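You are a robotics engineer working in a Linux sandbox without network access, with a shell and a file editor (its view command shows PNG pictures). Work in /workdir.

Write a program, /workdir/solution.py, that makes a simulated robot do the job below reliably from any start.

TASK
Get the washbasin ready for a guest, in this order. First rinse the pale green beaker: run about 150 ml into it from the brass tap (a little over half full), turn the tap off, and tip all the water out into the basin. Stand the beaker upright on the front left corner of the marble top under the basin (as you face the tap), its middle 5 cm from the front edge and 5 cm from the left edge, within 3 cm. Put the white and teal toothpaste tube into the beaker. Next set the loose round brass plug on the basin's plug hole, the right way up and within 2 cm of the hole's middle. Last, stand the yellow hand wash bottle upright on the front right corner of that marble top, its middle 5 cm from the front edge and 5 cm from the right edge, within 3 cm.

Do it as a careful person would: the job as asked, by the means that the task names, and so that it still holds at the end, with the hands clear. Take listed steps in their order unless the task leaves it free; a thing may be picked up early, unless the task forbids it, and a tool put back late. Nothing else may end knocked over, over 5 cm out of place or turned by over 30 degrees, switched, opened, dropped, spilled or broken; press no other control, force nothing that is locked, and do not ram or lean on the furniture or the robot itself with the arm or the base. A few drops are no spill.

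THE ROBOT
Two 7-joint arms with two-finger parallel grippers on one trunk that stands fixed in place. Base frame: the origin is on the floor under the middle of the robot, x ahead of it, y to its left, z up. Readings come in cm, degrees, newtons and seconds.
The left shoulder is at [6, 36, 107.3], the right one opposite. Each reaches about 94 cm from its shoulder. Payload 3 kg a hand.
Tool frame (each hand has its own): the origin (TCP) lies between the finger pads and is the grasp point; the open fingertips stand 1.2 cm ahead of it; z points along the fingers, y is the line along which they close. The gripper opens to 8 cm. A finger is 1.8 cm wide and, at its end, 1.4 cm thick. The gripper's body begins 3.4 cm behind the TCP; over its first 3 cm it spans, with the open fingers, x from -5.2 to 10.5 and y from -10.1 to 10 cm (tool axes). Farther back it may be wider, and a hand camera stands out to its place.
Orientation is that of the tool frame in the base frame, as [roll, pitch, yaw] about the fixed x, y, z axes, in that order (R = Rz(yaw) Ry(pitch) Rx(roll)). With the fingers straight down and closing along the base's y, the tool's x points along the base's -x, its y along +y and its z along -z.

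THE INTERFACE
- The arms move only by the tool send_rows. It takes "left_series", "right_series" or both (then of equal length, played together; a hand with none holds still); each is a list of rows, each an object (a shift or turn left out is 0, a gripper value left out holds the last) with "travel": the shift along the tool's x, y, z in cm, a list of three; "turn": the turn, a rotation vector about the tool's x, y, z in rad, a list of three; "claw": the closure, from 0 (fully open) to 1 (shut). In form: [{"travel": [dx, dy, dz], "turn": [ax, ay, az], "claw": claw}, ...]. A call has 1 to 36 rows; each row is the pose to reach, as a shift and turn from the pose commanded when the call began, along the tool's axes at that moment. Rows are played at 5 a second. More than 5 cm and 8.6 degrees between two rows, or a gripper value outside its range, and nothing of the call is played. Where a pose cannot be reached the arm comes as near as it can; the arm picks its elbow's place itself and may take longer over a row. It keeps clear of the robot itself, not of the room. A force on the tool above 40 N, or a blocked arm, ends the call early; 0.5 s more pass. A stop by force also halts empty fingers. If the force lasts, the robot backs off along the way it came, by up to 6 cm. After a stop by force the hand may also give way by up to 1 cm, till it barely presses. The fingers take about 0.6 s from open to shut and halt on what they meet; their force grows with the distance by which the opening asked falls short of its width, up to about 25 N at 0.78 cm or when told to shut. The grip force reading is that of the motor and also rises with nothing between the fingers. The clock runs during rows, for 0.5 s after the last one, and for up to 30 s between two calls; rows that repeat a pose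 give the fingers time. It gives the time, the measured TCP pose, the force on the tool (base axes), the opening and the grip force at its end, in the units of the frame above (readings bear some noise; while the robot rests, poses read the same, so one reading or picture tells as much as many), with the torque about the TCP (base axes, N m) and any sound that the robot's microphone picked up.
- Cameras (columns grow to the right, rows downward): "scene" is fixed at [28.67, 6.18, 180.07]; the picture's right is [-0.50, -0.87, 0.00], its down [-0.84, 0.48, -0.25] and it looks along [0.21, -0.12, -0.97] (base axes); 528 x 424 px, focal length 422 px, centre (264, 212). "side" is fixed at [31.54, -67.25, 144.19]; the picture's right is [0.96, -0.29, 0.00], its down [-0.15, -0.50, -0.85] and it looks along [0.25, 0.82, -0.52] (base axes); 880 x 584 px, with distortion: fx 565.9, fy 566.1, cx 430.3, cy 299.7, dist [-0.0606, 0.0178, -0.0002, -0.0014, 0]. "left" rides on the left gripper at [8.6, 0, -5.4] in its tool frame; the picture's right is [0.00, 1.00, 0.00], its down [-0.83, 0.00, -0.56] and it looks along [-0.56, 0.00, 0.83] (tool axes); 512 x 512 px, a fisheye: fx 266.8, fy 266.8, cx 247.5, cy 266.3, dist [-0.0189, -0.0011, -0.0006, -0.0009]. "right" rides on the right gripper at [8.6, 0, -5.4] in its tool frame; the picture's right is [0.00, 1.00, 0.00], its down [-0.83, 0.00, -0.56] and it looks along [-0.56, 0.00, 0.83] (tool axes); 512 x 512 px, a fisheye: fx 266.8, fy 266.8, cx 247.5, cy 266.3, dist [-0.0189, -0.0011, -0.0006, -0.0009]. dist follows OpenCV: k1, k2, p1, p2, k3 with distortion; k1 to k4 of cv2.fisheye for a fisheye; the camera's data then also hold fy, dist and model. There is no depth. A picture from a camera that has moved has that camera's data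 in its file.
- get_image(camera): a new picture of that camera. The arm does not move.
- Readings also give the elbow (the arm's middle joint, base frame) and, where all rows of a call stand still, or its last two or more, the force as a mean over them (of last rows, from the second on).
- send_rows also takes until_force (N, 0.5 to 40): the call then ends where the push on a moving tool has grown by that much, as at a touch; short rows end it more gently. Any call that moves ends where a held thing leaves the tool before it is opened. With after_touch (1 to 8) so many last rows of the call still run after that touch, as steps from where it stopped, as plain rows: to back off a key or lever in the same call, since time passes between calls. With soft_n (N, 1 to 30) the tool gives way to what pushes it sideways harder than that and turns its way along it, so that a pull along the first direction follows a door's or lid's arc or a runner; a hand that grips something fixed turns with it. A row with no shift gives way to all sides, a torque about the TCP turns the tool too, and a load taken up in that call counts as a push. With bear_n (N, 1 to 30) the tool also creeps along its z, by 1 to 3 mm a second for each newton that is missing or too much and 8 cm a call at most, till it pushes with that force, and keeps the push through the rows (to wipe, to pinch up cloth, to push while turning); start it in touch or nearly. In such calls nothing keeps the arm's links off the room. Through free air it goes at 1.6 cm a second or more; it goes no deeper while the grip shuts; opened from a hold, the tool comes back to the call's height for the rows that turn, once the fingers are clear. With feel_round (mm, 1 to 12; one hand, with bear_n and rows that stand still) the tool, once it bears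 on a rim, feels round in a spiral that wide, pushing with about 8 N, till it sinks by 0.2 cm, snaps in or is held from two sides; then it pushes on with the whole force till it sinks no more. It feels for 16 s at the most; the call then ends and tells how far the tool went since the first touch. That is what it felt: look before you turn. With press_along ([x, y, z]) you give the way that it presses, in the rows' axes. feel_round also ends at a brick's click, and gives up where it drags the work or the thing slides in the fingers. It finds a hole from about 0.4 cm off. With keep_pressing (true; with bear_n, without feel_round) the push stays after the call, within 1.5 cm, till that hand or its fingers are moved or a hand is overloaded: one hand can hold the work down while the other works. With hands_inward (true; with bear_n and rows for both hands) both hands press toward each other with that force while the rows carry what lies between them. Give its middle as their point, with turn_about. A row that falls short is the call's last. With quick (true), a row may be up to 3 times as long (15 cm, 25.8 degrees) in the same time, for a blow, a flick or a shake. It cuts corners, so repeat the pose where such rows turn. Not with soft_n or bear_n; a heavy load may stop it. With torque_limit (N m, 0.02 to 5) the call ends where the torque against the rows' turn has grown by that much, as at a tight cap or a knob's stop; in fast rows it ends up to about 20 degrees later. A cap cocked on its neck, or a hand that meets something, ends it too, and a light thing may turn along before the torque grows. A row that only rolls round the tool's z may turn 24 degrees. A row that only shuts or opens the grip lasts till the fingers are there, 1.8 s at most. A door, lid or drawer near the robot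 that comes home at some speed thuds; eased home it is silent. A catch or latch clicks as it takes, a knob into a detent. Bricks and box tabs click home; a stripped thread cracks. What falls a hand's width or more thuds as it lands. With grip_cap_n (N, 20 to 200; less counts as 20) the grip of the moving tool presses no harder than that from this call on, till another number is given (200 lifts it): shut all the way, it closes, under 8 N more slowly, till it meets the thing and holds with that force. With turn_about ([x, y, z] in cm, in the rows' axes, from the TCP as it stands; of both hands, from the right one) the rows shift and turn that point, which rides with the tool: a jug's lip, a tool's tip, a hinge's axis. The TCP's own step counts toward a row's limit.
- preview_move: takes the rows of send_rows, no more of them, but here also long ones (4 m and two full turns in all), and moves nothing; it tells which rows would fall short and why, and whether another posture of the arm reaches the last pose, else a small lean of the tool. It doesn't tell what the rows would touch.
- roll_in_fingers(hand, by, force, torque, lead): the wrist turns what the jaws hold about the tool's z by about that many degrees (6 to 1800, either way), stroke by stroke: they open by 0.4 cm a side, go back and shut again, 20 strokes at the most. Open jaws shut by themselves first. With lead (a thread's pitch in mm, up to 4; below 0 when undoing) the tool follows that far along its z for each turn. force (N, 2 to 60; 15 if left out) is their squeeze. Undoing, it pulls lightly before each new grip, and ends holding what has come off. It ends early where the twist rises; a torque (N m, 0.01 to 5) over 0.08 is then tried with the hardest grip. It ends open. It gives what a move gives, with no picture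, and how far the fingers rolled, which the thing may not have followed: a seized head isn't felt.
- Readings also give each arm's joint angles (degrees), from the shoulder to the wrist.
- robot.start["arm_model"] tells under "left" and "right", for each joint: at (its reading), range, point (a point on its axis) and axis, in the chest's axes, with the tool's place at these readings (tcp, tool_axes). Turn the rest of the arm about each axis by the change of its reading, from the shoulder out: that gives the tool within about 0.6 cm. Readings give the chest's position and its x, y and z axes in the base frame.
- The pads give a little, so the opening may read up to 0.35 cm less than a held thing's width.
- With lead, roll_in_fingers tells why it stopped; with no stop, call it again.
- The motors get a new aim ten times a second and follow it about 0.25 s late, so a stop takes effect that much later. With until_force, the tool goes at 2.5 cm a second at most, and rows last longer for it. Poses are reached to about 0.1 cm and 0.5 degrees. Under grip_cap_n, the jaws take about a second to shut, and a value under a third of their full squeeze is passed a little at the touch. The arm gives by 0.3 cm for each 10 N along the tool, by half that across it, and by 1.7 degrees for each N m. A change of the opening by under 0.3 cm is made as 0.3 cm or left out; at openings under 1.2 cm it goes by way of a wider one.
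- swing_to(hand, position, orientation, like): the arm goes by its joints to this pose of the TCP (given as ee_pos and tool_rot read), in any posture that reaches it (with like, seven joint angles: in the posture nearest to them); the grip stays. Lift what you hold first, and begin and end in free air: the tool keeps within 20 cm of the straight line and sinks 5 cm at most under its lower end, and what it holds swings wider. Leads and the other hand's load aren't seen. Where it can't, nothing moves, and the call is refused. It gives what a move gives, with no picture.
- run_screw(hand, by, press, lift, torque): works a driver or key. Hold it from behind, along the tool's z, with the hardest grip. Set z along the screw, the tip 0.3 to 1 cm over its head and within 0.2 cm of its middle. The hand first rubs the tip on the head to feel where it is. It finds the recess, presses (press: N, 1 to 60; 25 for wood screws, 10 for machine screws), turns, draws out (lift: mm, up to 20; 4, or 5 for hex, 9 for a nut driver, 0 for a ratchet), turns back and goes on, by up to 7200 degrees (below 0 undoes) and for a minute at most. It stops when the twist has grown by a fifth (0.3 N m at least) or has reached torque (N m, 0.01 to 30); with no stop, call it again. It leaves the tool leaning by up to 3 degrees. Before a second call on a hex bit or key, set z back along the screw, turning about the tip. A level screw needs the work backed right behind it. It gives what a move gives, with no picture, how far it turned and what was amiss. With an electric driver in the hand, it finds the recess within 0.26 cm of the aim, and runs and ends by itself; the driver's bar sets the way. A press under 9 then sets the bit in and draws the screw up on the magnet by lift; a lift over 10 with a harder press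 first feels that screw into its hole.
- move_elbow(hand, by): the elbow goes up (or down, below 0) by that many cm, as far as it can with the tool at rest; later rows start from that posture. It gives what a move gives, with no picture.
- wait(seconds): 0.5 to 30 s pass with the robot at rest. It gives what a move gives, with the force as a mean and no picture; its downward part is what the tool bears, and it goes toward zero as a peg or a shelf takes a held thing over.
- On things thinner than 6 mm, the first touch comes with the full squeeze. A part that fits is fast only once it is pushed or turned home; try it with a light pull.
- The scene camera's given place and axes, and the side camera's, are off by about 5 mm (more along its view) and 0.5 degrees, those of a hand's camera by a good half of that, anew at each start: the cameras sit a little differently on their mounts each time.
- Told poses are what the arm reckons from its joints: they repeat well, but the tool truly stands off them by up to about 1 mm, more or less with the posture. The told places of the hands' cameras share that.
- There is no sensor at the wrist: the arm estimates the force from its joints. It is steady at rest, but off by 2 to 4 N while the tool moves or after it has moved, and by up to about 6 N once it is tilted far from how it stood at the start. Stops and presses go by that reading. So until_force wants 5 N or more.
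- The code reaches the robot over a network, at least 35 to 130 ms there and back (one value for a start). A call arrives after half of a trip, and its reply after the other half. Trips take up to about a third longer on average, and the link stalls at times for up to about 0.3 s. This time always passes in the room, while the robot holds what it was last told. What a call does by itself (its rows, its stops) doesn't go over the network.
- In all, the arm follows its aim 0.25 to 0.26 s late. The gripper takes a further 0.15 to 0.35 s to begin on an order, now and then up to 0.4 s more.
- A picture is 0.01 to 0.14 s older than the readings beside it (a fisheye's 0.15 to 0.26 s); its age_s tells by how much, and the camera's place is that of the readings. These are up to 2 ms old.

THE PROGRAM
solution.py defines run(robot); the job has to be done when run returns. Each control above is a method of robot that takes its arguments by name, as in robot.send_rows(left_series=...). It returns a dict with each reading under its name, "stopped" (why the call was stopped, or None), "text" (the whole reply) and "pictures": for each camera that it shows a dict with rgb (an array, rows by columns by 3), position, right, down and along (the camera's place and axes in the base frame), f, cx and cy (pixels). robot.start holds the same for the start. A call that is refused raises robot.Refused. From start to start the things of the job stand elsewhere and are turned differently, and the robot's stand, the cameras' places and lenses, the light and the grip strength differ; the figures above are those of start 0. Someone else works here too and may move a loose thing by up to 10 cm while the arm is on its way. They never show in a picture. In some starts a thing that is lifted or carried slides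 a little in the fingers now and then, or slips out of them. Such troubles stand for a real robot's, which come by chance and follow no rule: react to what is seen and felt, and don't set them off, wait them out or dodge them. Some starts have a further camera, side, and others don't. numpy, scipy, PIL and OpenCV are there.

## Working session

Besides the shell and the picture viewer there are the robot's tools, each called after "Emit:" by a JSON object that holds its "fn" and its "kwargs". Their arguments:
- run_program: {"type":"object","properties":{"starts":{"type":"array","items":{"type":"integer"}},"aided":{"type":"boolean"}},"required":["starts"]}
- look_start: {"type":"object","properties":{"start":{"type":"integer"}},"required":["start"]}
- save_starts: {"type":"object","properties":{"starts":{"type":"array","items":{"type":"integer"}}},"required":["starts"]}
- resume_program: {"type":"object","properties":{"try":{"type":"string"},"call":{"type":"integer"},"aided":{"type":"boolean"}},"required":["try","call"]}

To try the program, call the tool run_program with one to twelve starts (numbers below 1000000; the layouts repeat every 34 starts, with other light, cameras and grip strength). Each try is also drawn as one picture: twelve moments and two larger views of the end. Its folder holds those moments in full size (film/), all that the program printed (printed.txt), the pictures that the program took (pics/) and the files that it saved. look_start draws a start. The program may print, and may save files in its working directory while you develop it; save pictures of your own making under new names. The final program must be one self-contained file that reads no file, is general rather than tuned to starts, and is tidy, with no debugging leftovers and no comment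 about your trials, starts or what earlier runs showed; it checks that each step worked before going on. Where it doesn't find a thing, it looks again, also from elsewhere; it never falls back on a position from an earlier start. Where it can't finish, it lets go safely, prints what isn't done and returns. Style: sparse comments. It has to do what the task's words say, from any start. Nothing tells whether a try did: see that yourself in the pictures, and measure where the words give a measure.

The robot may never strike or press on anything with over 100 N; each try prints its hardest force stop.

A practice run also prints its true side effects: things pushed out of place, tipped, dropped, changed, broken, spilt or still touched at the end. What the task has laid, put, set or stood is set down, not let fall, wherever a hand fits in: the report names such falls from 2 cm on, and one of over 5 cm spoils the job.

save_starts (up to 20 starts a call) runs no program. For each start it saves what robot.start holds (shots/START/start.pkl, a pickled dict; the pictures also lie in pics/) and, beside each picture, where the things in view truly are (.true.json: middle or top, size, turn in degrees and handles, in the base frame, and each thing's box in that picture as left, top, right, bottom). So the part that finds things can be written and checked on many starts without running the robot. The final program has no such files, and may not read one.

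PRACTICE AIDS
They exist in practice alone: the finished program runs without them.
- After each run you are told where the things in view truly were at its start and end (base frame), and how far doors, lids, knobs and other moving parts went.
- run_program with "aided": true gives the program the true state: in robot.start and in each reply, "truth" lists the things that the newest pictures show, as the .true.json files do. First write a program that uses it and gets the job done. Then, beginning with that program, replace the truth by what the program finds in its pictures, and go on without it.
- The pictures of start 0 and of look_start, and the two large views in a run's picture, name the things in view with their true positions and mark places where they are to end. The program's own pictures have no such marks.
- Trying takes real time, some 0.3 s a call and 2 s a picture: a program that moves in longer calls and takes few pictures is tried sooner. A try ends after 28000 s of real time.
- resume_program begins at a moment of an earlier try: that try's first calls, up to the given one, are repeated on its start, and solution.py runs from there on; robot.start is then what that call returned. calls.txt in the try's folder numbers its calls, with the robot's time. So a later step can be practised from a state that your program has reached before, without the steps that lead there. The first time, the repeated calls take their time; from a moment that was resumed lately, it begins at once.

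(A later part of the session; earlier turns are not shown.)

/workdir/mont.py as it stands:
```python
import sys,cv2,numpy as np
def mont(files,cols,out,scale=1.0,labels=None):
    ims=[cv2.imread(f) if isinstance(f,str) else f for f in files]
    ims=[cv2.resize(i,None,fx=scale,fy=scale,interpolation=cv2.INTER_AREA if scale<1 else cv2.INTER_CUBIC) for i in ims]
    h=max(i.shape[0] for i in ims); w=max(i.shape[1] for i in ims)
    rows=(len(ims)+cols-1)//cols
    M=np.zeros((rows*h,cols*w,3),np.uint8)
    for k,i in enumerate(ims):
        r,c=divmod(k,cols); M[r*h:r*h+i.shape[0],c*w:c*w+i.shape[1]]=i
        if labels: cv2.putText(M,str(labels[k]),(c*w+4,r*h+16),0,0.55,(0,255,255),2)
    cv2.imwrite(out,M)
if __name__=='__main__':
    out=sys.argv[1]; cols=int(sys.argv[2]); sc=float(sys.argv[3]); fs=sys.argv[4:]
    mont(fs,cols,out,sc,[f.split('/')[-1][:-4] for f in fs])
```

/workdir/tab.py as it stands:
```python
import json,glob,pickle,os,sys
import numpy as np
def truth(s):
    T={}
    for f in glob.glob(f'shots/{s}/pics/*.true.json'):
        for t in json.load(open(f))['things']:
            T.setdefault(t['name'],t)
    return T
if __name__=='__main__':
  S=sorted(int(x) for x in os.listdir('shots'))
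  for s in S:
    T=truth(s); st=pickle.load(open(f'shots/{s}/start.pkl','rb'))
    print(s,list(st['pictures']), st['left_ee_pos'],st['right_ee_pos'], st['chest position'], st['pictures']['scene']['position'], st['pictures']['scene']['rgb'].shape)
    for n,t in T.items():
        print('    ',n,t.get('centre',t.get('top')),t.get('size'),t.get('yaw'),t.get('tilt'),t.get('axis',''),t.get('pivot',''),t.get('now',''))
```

View /workdir/v/a.png

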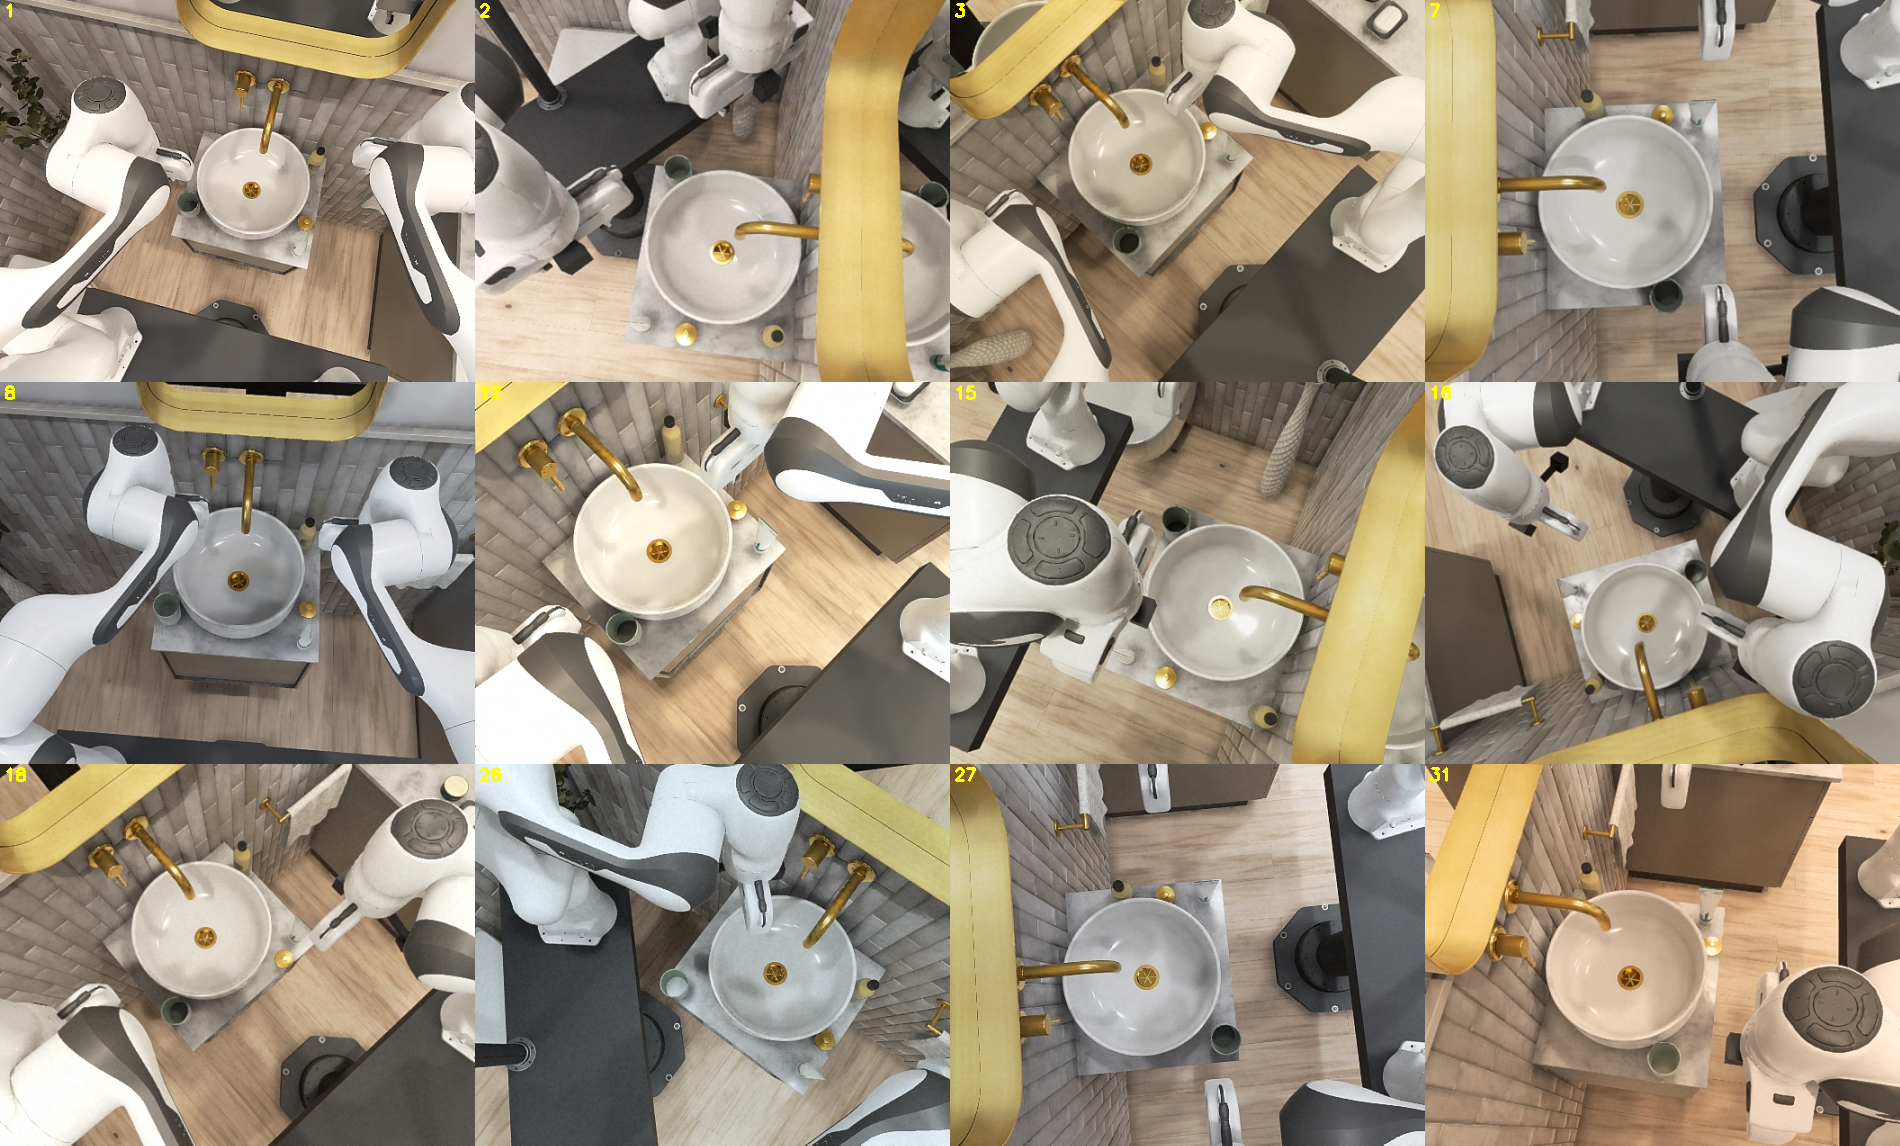

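View /workdir/v/b.png

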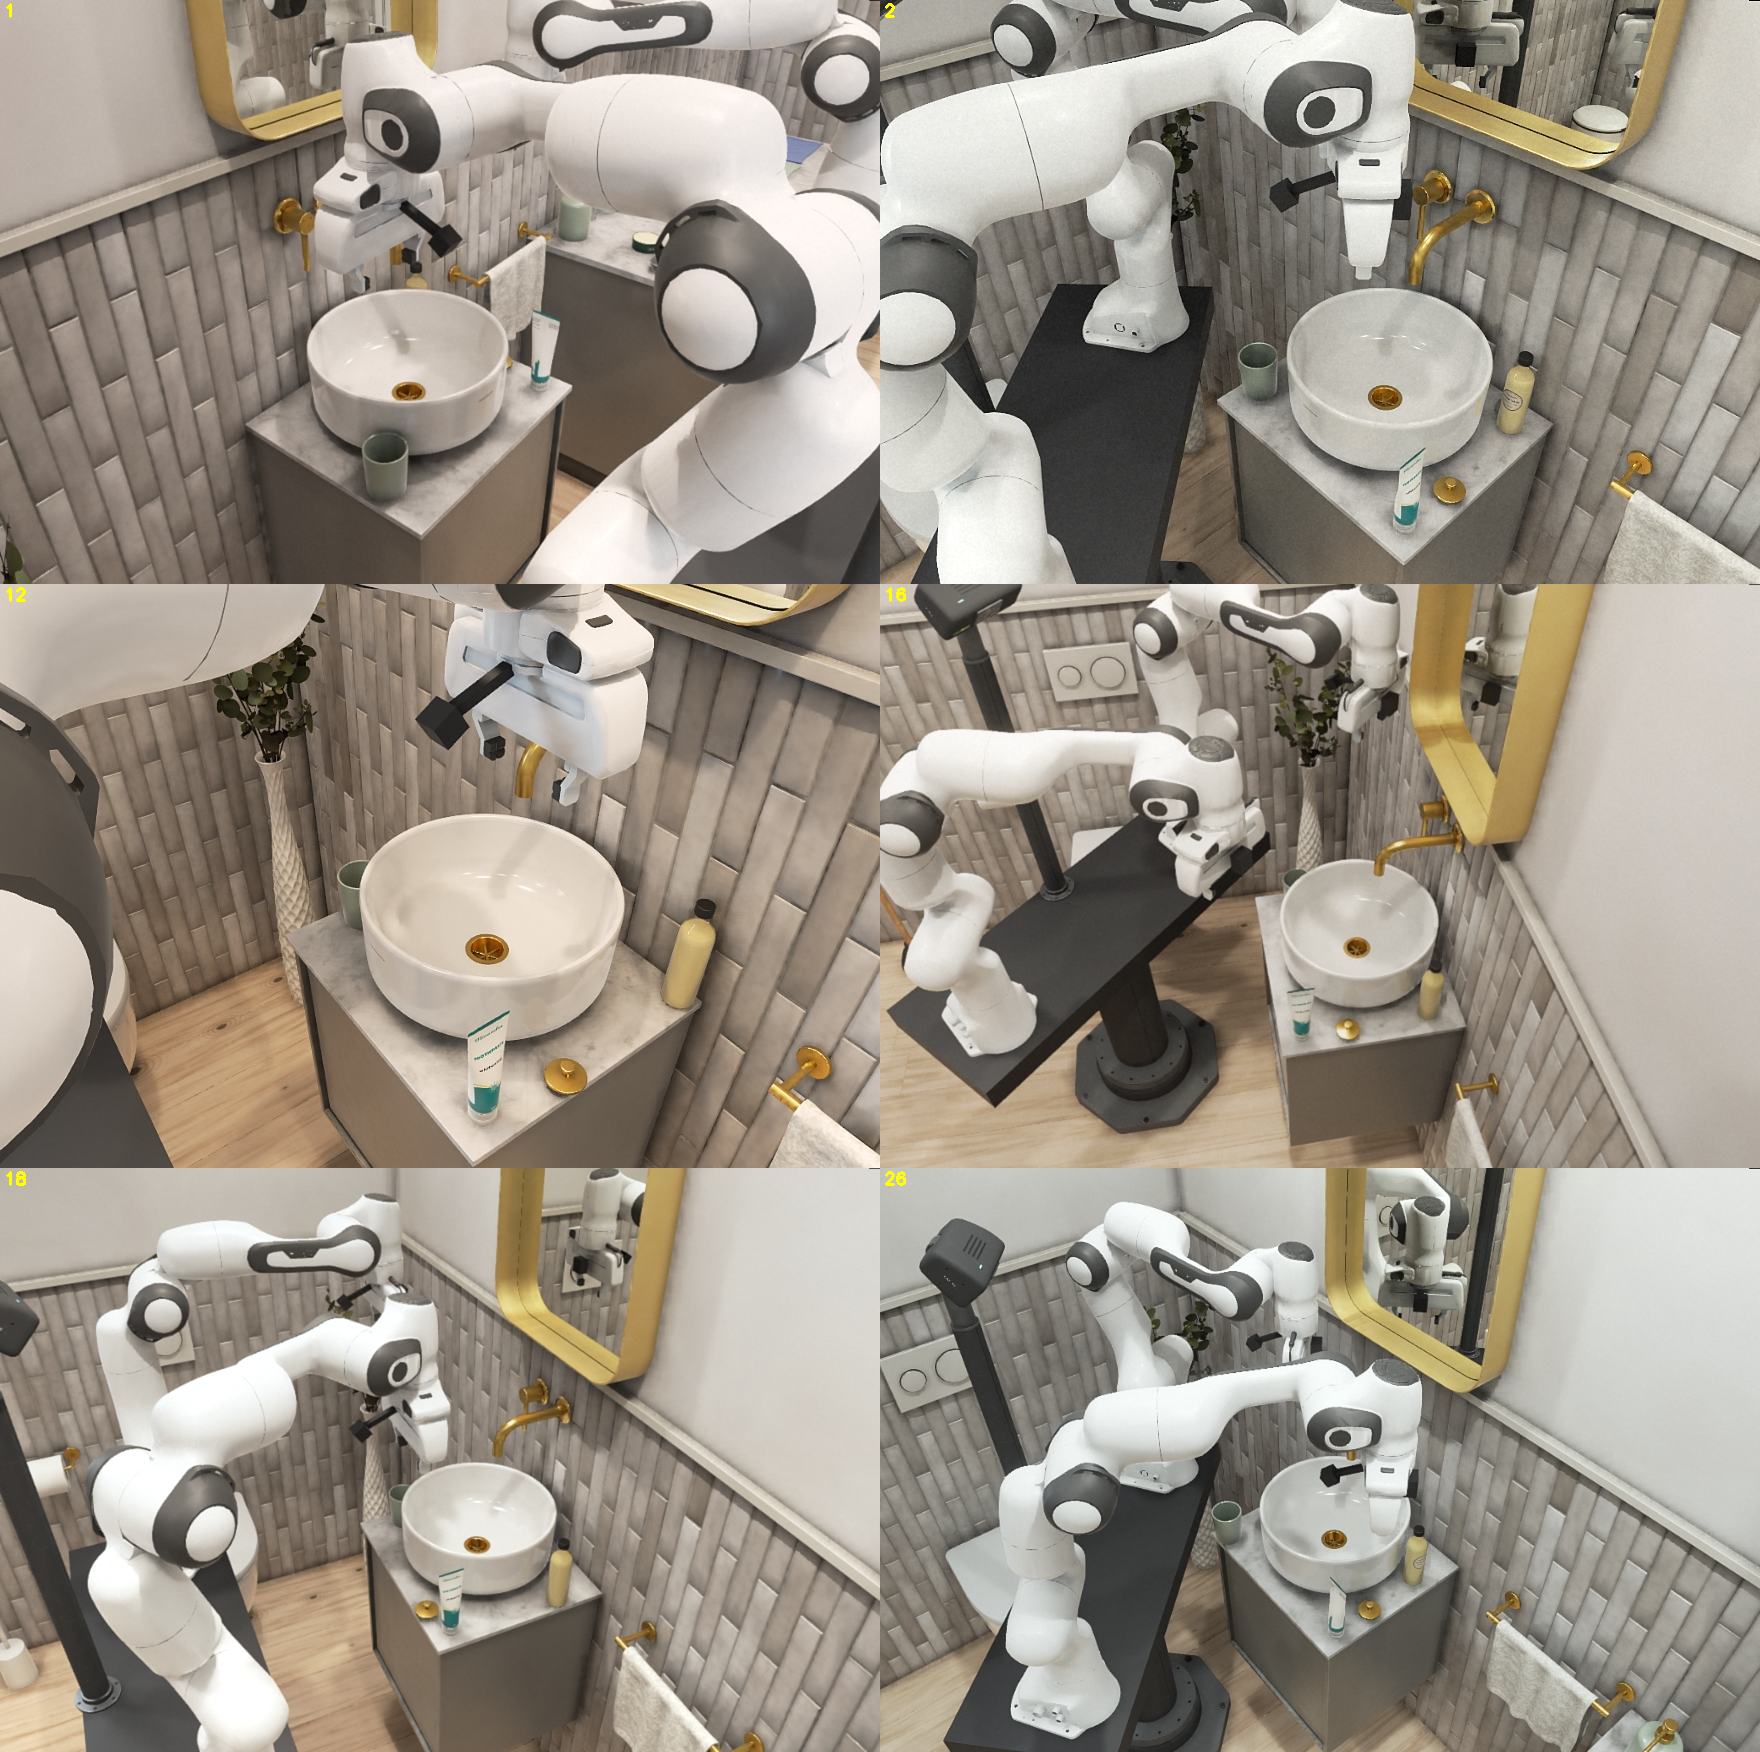

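```bash
cd /workdir; cat > geo.py <<'E'
import numpy as np, pickle, json, glob, cv2
from scipy.spatial.transform import Rotation as Rot
from scipy.optimize import least_squares
from tab import truth
def Rz(a):
    c,s=np.cos(a),np.sin(a); return np.array([[c,-s,0],[s,c,0],[0,0,1.]])
def project(c,P):
    P=np.asarray(P,float)
    R=np.array([c['right'],c['down'],c['along']])
    q=(P-np.asarray(c['position']))@R.T
    x,y,z=q[...,0],q[...,1],q[...,2]
    m=c.get('model')
    if m=='fisheye':
        r=np.hypot(x,y)+1e-9; t=np.arctan2(r,z); k=c['dist']; t2=t*t
        d=t*(1+t2*(k[0]+t2*(k[1]+t2*(k[2]+t2*k[3]))))
        a,b=x/r*d,y/r*d
    else:
        a,b=x/z,y/z
        if m:
            k1,k2,p1,p2,k3=c['dist']; r2=a*a+b*b; g=1+r2*(k1+r2*(k2+r2*k3))
            a,b=a*g+2*p1*a*b+p2*(r2+2*a*a), b*g+p1*(r2+2*b*b)+2*p2*a*b
    return np.stack([c['cx']+c['f']*a,c['cy']+c.get('fy',c['f'])*b],-1)
def ray(c,uv):
    uv=np.asarray(uv,float)
    a=(uv[...,0]-c['cx'])/c['f']; b=(uv[...,1]-c['cy'])/c.get('fy',c['f'])
    m=c.get('model')
    if m=='fisheye':
        d=np.hypot(a,b)+1e-9; t=d.copy(); k=c['dist']
        for _ in range(8):
            t2=t*t; t=d/(1+t2*(k[0]+t2*(k[1]+t2*(k[2]+t2*k[3]))))
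        v=np.stack([a/d*np.sin(t),b/d*np.sin(t),np.cos(t)],-1)
    else:
        if m:
            k1,k2,p1,p2,k3=c['dist']; a0,b0=a,b
            for _ in range(10):
                r2=a*a+b*b; g=1+r2*(k1+r2*(k2+r2*k3))
                a,b=(a0-2*p1*a*b-p2*(r2+2*a*a))/g,(b0-p1*(r2+2*b*b)-2*p2*a*b)/g
        v=np.stack([a,b,np.ones_like(a)],-1); v/=np.linalg.norm(v,axis=-1,keepdims=True)
    return v@np.array([c['right'],c['down'],c['along']])
def load(s):
    st=pickle.load(open(f'shots/{s}/start.pkl','rb')); T=truth(s)
    o=np.array(T['basin']['centre']); o[2]=0
    return st,T,o,np.radians(T['basin']['yaw'])
def toV(c,o,yaw):
    c=dict(c); R=Rz(yaw)
    c['position']=(np.asarray(c['position'])-o)@R
    for k in('right','down','along'): c[k]=np.asarray(c[k])@R
    return c
def look_at(c,P,fov_cm,n=400,up=(0,0,1)):
    "virtual pinhole crop centred on P"
    p=np.asarray(c['position']); a=np.asarray(P)-p; D=np.linalg.norm(a); a=a/D
    r=np.cross(a,up); r/=np.linalg.norm(r); d=np.cross(a,r)
    v=dict(position=p,right=r,down=d,along=a,f=n*D/fov_cm,cx=n/2,cy=n/2)
    uu,vv=np.meshgrid(np.arange(n),np.arange(n))
    m=project(c,p+ray(v,np.stack([uu,vv],-1))*50).astype(np.float32)
    v['rgb']=cv2.remap(np.ascontiguousarray(c['rgb']),m[...,0],m[...,1],cv2.INTER_CUBIC)
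    return v
def tri(obs):
    A=np.zeros((3,3)); b=np.zeros(3)
    for c,uv in obs:
        d=ray(c,uv); M=np.eye(3)-np.outer(d,d); A+=M; b+=M@np.asarray(c['position'])
    P=np.linalg.solve(A,b)
    return P,[np.round(project(c,P)-uv,1) for c,uv in obs]
def draw(img,c,P,col=(255,0,0),r=1):
    for u in np.atleast_2d(project(c,P)):
        if np.all(np.abs(u)<5000): cv2.circle(img,(int(u[0]*16),int(u[1]*16)),int(r*16),col,-1,cv2.LINE_AA,4)
def line(img,c,P,col=(255,0,0),closed=False):
    u=project(c,P); cv2.polylines(img,[np.round(np.clip(u,-5000,5000)*16).astype(np.int32)],closed,col,1,cv2.LINE_AA,4)
E
python3 -c "
from geo import *
for s in range(34):
    st,T,o,y=load(s); R=Rz(y)
    f=lambda n:np.round(((np.array(T[n]['centre'])-o)@R)[:2],1)
    g=lambda n:(f(n),round(float(np.hypot(*f(n))),1))
    print(s,'robot',np.round((-o@R)[:2],1),round(np.degrees(y)),'beak',*g('rinsing beaker'),'tube',*g('toothpaste tube'),T['toothpaste tube']['yaw']-np.degrees(y),'plug',*g('basin plug'),'bottle',*g('hand wash bottle'),'side',np.round(toV(st['pictures']['side'],o,y)['position']), 'f',st['pictures']['left']['f'],st['pictures']['right']['f'])
"
```

```text
0 robot [-65.4   0.6] 0 beak [-17.9  13.6] 22.5 tube [-16.4 -19.4] 25.4 0.0 plug [ -6.4 -20.4] 21.4 bottle [ 13.2 -18.5] 22.7 side [-34. -67. 144.] f 266.8 266.8
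1 robot [-60.4  -4.4] 0 beak [-10.9  18.8] 21.7 tube [-16.4 -19.4] 25.4 0.0 plug [ -6.4 -20.4] 21.4 bottle [ 13.2 -18.5] 22.7 side [-69.  82. 165.] f 266.8 266.8
2 robot [-45.4  30.5] 45 beak [-13.6  19.2] 23.5 tube [-16.3 -19.4] 25.3 0.0 plug [ -6.4 -20.4] 21.4 bottle [ 13.2 -18.6] 22.8 side [-74. -60. 177.] f 266.8 266.8
3 robot [-60.4   5.6] 0 beak [-13.   17.8] 22.0 tube [-16.4 -19.4] 25.4 0.0 plug [ -6.4 -20.4] 21.4 bottle [ 13.3 -20.9] 24.8 side [-41. -92. 167.] f 266.8 266.8
4 robot [-65.4  -4.4] 0 beak [-10.9  18.8] 21.7 tube [-16.4 -19.4] 25.4 0.0 plug [ -0.7 -19.5] 19.5 bottle [  9.  -20.1] 22.0 side [  2. -57. 164.] f 266.8 266.8
5 robot [-55.4   0.6] 0 beak [-16.7  18. ] 24.6 tube [-16.4 -19.4] 25.4 0.0 plug [ -6.4 -20.4] 21.4 bottle [ 13.2 -18.5] 22.7 side [  6. -43. 169.] f 266.8 266.8
6 robot [-45.4  30.5] 45 beak [-13.7  18.4] 22.9 tube [-16.4 -19.5] 25.5 0.0 plug [ -6.4 -20.4] 21.4 bottle [ 13.2 -18.6] 22.8 side [ -76. -101.  200.] f 266.8 266.8
7 robot [-65.4   0.6] 0 beak [-7.5 20. ] 21.4 tube [-16.4 -19.4] 25.4 0.0 plug [ -8.3 -20.5] 22.1 bottle [  6.9 -21.2] 22.3 side [-43. -67. 144.] f 266.8 266.8
8 robot [-60.4  -4.4] 0 beak [-10.9  18.8] 21.7 tube [-16.4 -19.4] 25.4 0.0 plug [ -6.4 -20.4] 21.4 bottle [ 13.2 -18.5] 22.7 side [-34. -69. 150.] f 266.8 266.8
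9 robot [-55.4   0.6] 0 beak [-12.5  19. ] 22.7 tube [-16.4 -19.4] 25.4 0.0 plug [ -6.4 -20.4] 21.4 bottle [ 14.5 -21.1] 25.6 side [ -48. -110.  211.] f 266.8 266.8
10 robot [-55.4   0.6] 0 beak [-13.8  20.1] 24.4 tube [-16.4 -19.4] 25.4 0.0 plug [ -0.4 -20.2] 20.2 bottle [ 15.3 -19.4] 24.7 side [-33. -98. 160.] f 266.8 266.8
11 robot [-60.4  -4.4] 0 beak [-10.9  18.8] 21.7 tube [-16.4 -19.4] 25.4 0.0 plug [ -3.3 -20.5] 20.8 bottle [  6.3 -21.3] 22.2 side [  7. -51. 168.] f 266.8 266.8
12 robot [-65.4   0.6] 0 beak [-9.3 18.8] 21.0 tube [-16.4 -19.4] 25.4 0.0 plug [ -5.2 -21.9] 22.5 bottle [ 17.2 -21.2] 27.3 side [-49. -56. 151.] f 266.8 266.8
13 robot [-65.4   0.6] 0 beak [-8.1 20. ] 21.6 tube [-16.4 -19.4] 25.4 0.0 plug [ -6.4 -20.4] 21.4 bottle [  9.2 -19.3] 21.4 side [-48.  63. 148.] f 266.8 266.8
14 robot [-45.4  30.5] 45 beak [-10.9  18.8] 21.7 tube [-16.3 -19.4] 25.3 0.0 plug [ -9.2 -18.1] 20.3 bottle [ 12.1 -19. ] 22.5 side [-74. -66. 169.] f 266.8 266.8
15 robot [-60.4  -4.4] 0 beak [-17.9  15.5] 23.7 tube [-16.4 -19.4] 25.4 0.0 plug [ -6.4 -20.4] 21.4 bottle [ 17.  -20.2] 26.4 side [-24. -70. 146.] f 266.8 266.8
16 robot [-60.4  25.6] 45 beak [-10.9  18.8] 21.7 tube [-16.4 -19.4] 25.4 0.0 plug [ -6.4 -20.4] 21.4 bottle [ 12.  -18.6] 22.1 side [ -29. -107.  215.] f 266.8 266.8
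17 robot [-60.4  -4.4] 0 beak [-18.2  16.9] 24.8 tube [-16.4 -19.4] 25.4 0.0 plug [ -6.4 -20.4] 21.4 bottle [  3.4 -20.7] 21.0 side [ -17. -120.  212.] f 266.8 266.8
18 robot [-70.4  -4.4] 0 beak [-10.9  18.8] 21.7 tube [-16.4 -19.4] 25.4 0.0 plug [-18.8 -12.7] 22.7 bottle [  8.8 -21.4] 23.1 side [ -66. -118.  194.] f 266.8 266.8
19 robot [-60.4  -4.4] 0 beak [-14.7  18.1] 23.3 tube [-16.4 -19.4] 25.4 0.0 plug [ -6.4 -20.4] 21.4 bottle [  6.3 -20.7] 21.6 side [-41. -95. 230.] f 266.8 266.8
20 robot [-55.4   0.6] 0 beak [-17.3  17.7] 24.8 tube [-16.4 -19.4] 25.4 0.0 plug [ -9.  -18.2] 20.3 bottle [ 13.2 -18.5] 22.7 side [-13. -88. 177.] f 266.8 266.8
21 robot [-60.4  -4.4] 0 beak [-10.9  18.8] 21.7 tube [-16.4 -19.4] 25.4 0.0 plug [ -6.4 -20.4] 21.4 bottle [  6.8 -19.2] 20.4 side [-67. -85. 166.] f 266.8 266.8
22 robot [-60.4  -4.4] 0 beak [-17.9  18.7] 25.9 tube [-16.4 -19.4] 25.4 0.0 plug [ -6.4 -20.4] 21.4 bottle [  9.5 -20.9] 23.0 side [ -49. -100.  223.] f 266.8 266.8
23 robot [-60.4   5.6] 0 beak [-14.3  18. ] 23.0 tube [-16.4 -19.4] 25.4 0.0 plug [ -5.4 -21.7] 22.4 bottle [ 16.9 -18.5] 25.1 side [-22. -62. 155.] f 266.8 266.8
24 robot [-60.4  -4.4] 0 beak [-6.9 19.7] 20.9 tube [-17.1 -19.5] 25.9 -158.0 plug [ -6.4 -20.4] 21.4 bottle [ 10.5 -20.5] 23.0 side [ -4.  64. 157.] f 266.8 266.8
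25 robot [-45.4  30.5] 45 beak [-11.   18.7] 21.7 tube [-16.4 -19.5] 25.5 0.0 plug [ -6.4 -20.4] 21.4 bottle [  6.5 -19.5] 20.6 side [-34. -88. 170.] f 266.8 266.8
26 robot [-45.4  30.5] 45 beak [-18.2  19. ] 26.3 tube [-15.8 -20.1] 25.6 87.0 plug [ -6.4 -20.4] 21.4 bottle [  8.1 -19.4] 21.0 side [-82. -94. 213.] f 266.8 266.8
27 robot [-70.4  -4.4] 0 beak [-17.7  16.3] 24.1 tube [-16.4 -19.4] 25.4 0.0 plug [ -6.4 -20.4] 21.4 bottle [  3.2 -20.1] 20.4 side [-25. -69. 156.] f 266.8 266.8
28 robot [-55.4  30.6] 45 beak [-14.4  19.8] 24.5 tube [-16.4 -19.4] 25.4 0.0 plug [ -4.6 -19.9] 20.4 bottle [  4.  -20.4] 20.8 side [  2. -46. 167.] f 266.8 266.8
29 robot [-55.4  -4.4] 0 beak [-15.4  19. ] 24.5 tube [-16.4 -19.4] 25.4 0.0 plug [ -6.4 -20.4] 21.4 bottle [ 10.6 -20.6] 23.2 side [-24. -67. 153.] f 266.8 266.8
30 robot [-60.4  25.6] 45 beak [-10.9  18.8] 21.7 tube [-16.4 -19.4] 25.4 0.0 plug [ -6.4 -20.4] 21.4 bottle [ 13.2 -18.5] 22.7 side [-46. -47. 159.] f 266.8 266.8
31 robot [-70.4  -4.4] 0 beak [-10.9  18.8] 21.7 tube [-16.4 -19.4] 25.4 0.0 plug [-18.8 -11.8] 22.2 bottle [ 12.9 -20.6] 24.3 side [-25. -62. 161.] f 266.8 266.8
32 robot [-70.4  -4.4] 0 beak [-15.6  17.7] 23.6 tube [-16.4 -19.4] 25.4 0.0 plug [ -8.2 -19.5] 21.2 bottle [  7.8 -20.2] 21.7 side [ -2. -54. 169.] f 266.8 266.8
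33 robot [-50.3  25.6] 45 beak [-8.8 19.9] 21.8 tube [-16.3 -19.4] 25.3 0.0 plug [ -3.5 -20.5] 20.8 bottle [ 13.3 -18.5] 22.8 side [-53. -73. 181.] f 266.8 266.8
```

```bash
cd /workdir; python3 -c "
from geo import *
from mont import mont
ims=[];L=[]
for s,P,fov in [(0,(8,0,106),30),(12,(8,0,106),30),(4,(8,0,106),30),(24,(10,4,106),30),(13,(10,4,106),30),(2,(10,4,106),30)]:
    st,T,o,y=load(s); c=toV(st['pictures']['side'],o,y); v=look_at(c,P,fov,500); ims.append(v['rgb'][...,::-1].copy()); L.append(s)
for s,n,fov in [(0,'basin plug',10),(12,'basin plug',10),(0,'toothpaste tube',20),(24,'rinsing beaker',14),(1,'rinsing beaker',14),(12,'hand wash bottle',20)]:
    st,T,o,y=load(s); c=st['pictures']['side']; v=look_at(c,T[n]['centre'],fov,500); ims.append(v['rgb'][...,::-1].copy()); L.append(s)
mont(ims,4,'v/a.png',1,L)
"
```

```text
(no output)
```

View /workdir/v/a.png

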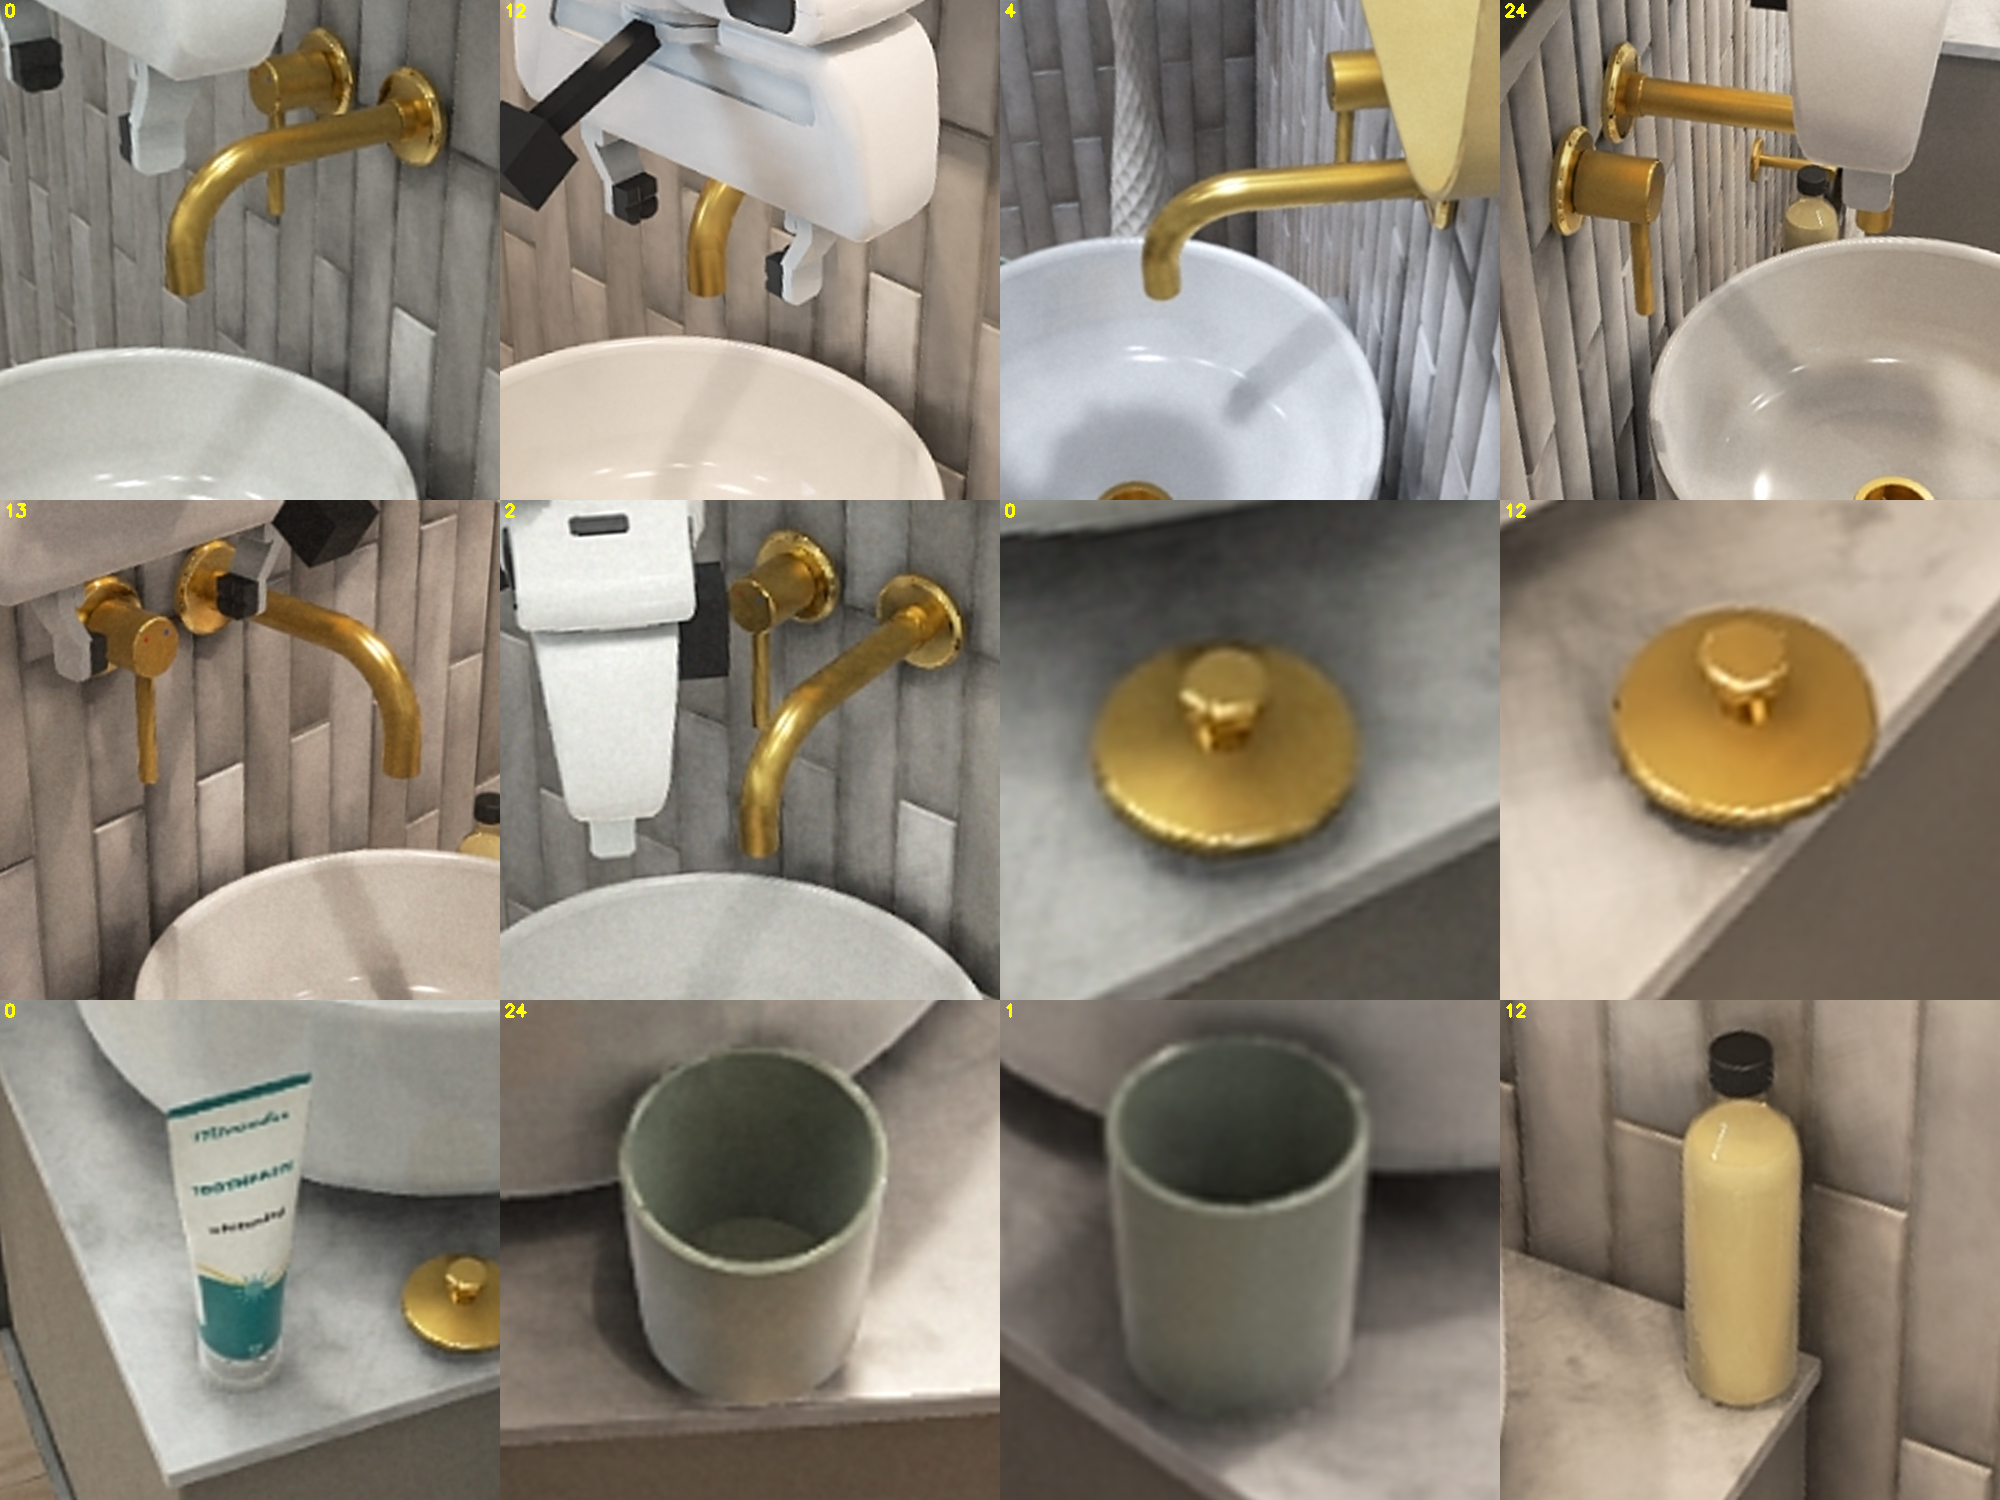

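```bash
cd /workdir; python3 -c "
from geo import *
from mont import mont
V={}
for s,P,fov in [(0,(8,0,106),30),(12,(8,0,106),30),(4,(8,0,106),30),(24,(10,4,106),30),(13,(10,4,106),30),(2,(10,4,106),30)]:
    st,T,o,y=load(s); c=toV(st['pictures']['side'],o,y); V[s]=look_at(c,P,fov,500)
def t(n,d): 
    P,e=tri([(V[s],np.array(u)) for s,u in d.items()]); print(n,P.round(2),e)
t('outlet',{0:(185,291),12:(208,292),4:(161,294),13:(403,272),2:(260,351)})
t('levertip',{0:(275,215),24:(146,314),13:(148,281)})
t('flange',{0:(416,115),24:(118,93),2:(422,120),13:(205,88)})
t('knobface',{0:(262,88),24:(156,192),2:(251,105),13:(155,146)})
ims=[];L=[]
for s,k in [(0,'side'),(16,'side'),(1,'side'),(13,'side'),(24,'side'),(4,'side')]:
    st,T,o,y=load(s); c=toV(st['pictures'][k],o,y); im=c['rgb'][...,::-1].copy(); ims.append(im); L.append(s)
mont(ims,2,'v/a.png',1,L)
"
```

```text
outlet [  2.73  -1.84 105.37] [array([4.3, 1.9]), array([ 1.1, 10.9]), array([ 3.1, -8.6]), array([ 2.6, -5.5]), array([-6.2, -0.2])]
levertip [ 15.16   8.02 103.45] [array([1.7, 0.4]), array([ 4.5, -1.5]), array([-4.2,  0.7])]
flange [ 19.43  -1.34 112.53] [array([4.1, 3.5]), array([ 1.3, -1.9]), array([-5.6,  0.1]), array([-1.4, -2. ])]
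knobface [ 14.28   7.74 112.64] [array([6.7, 1.4]), array([ 3.3, -3.3]), array([-7.2,  1.6]), array([-2.5, -0.4])]
```

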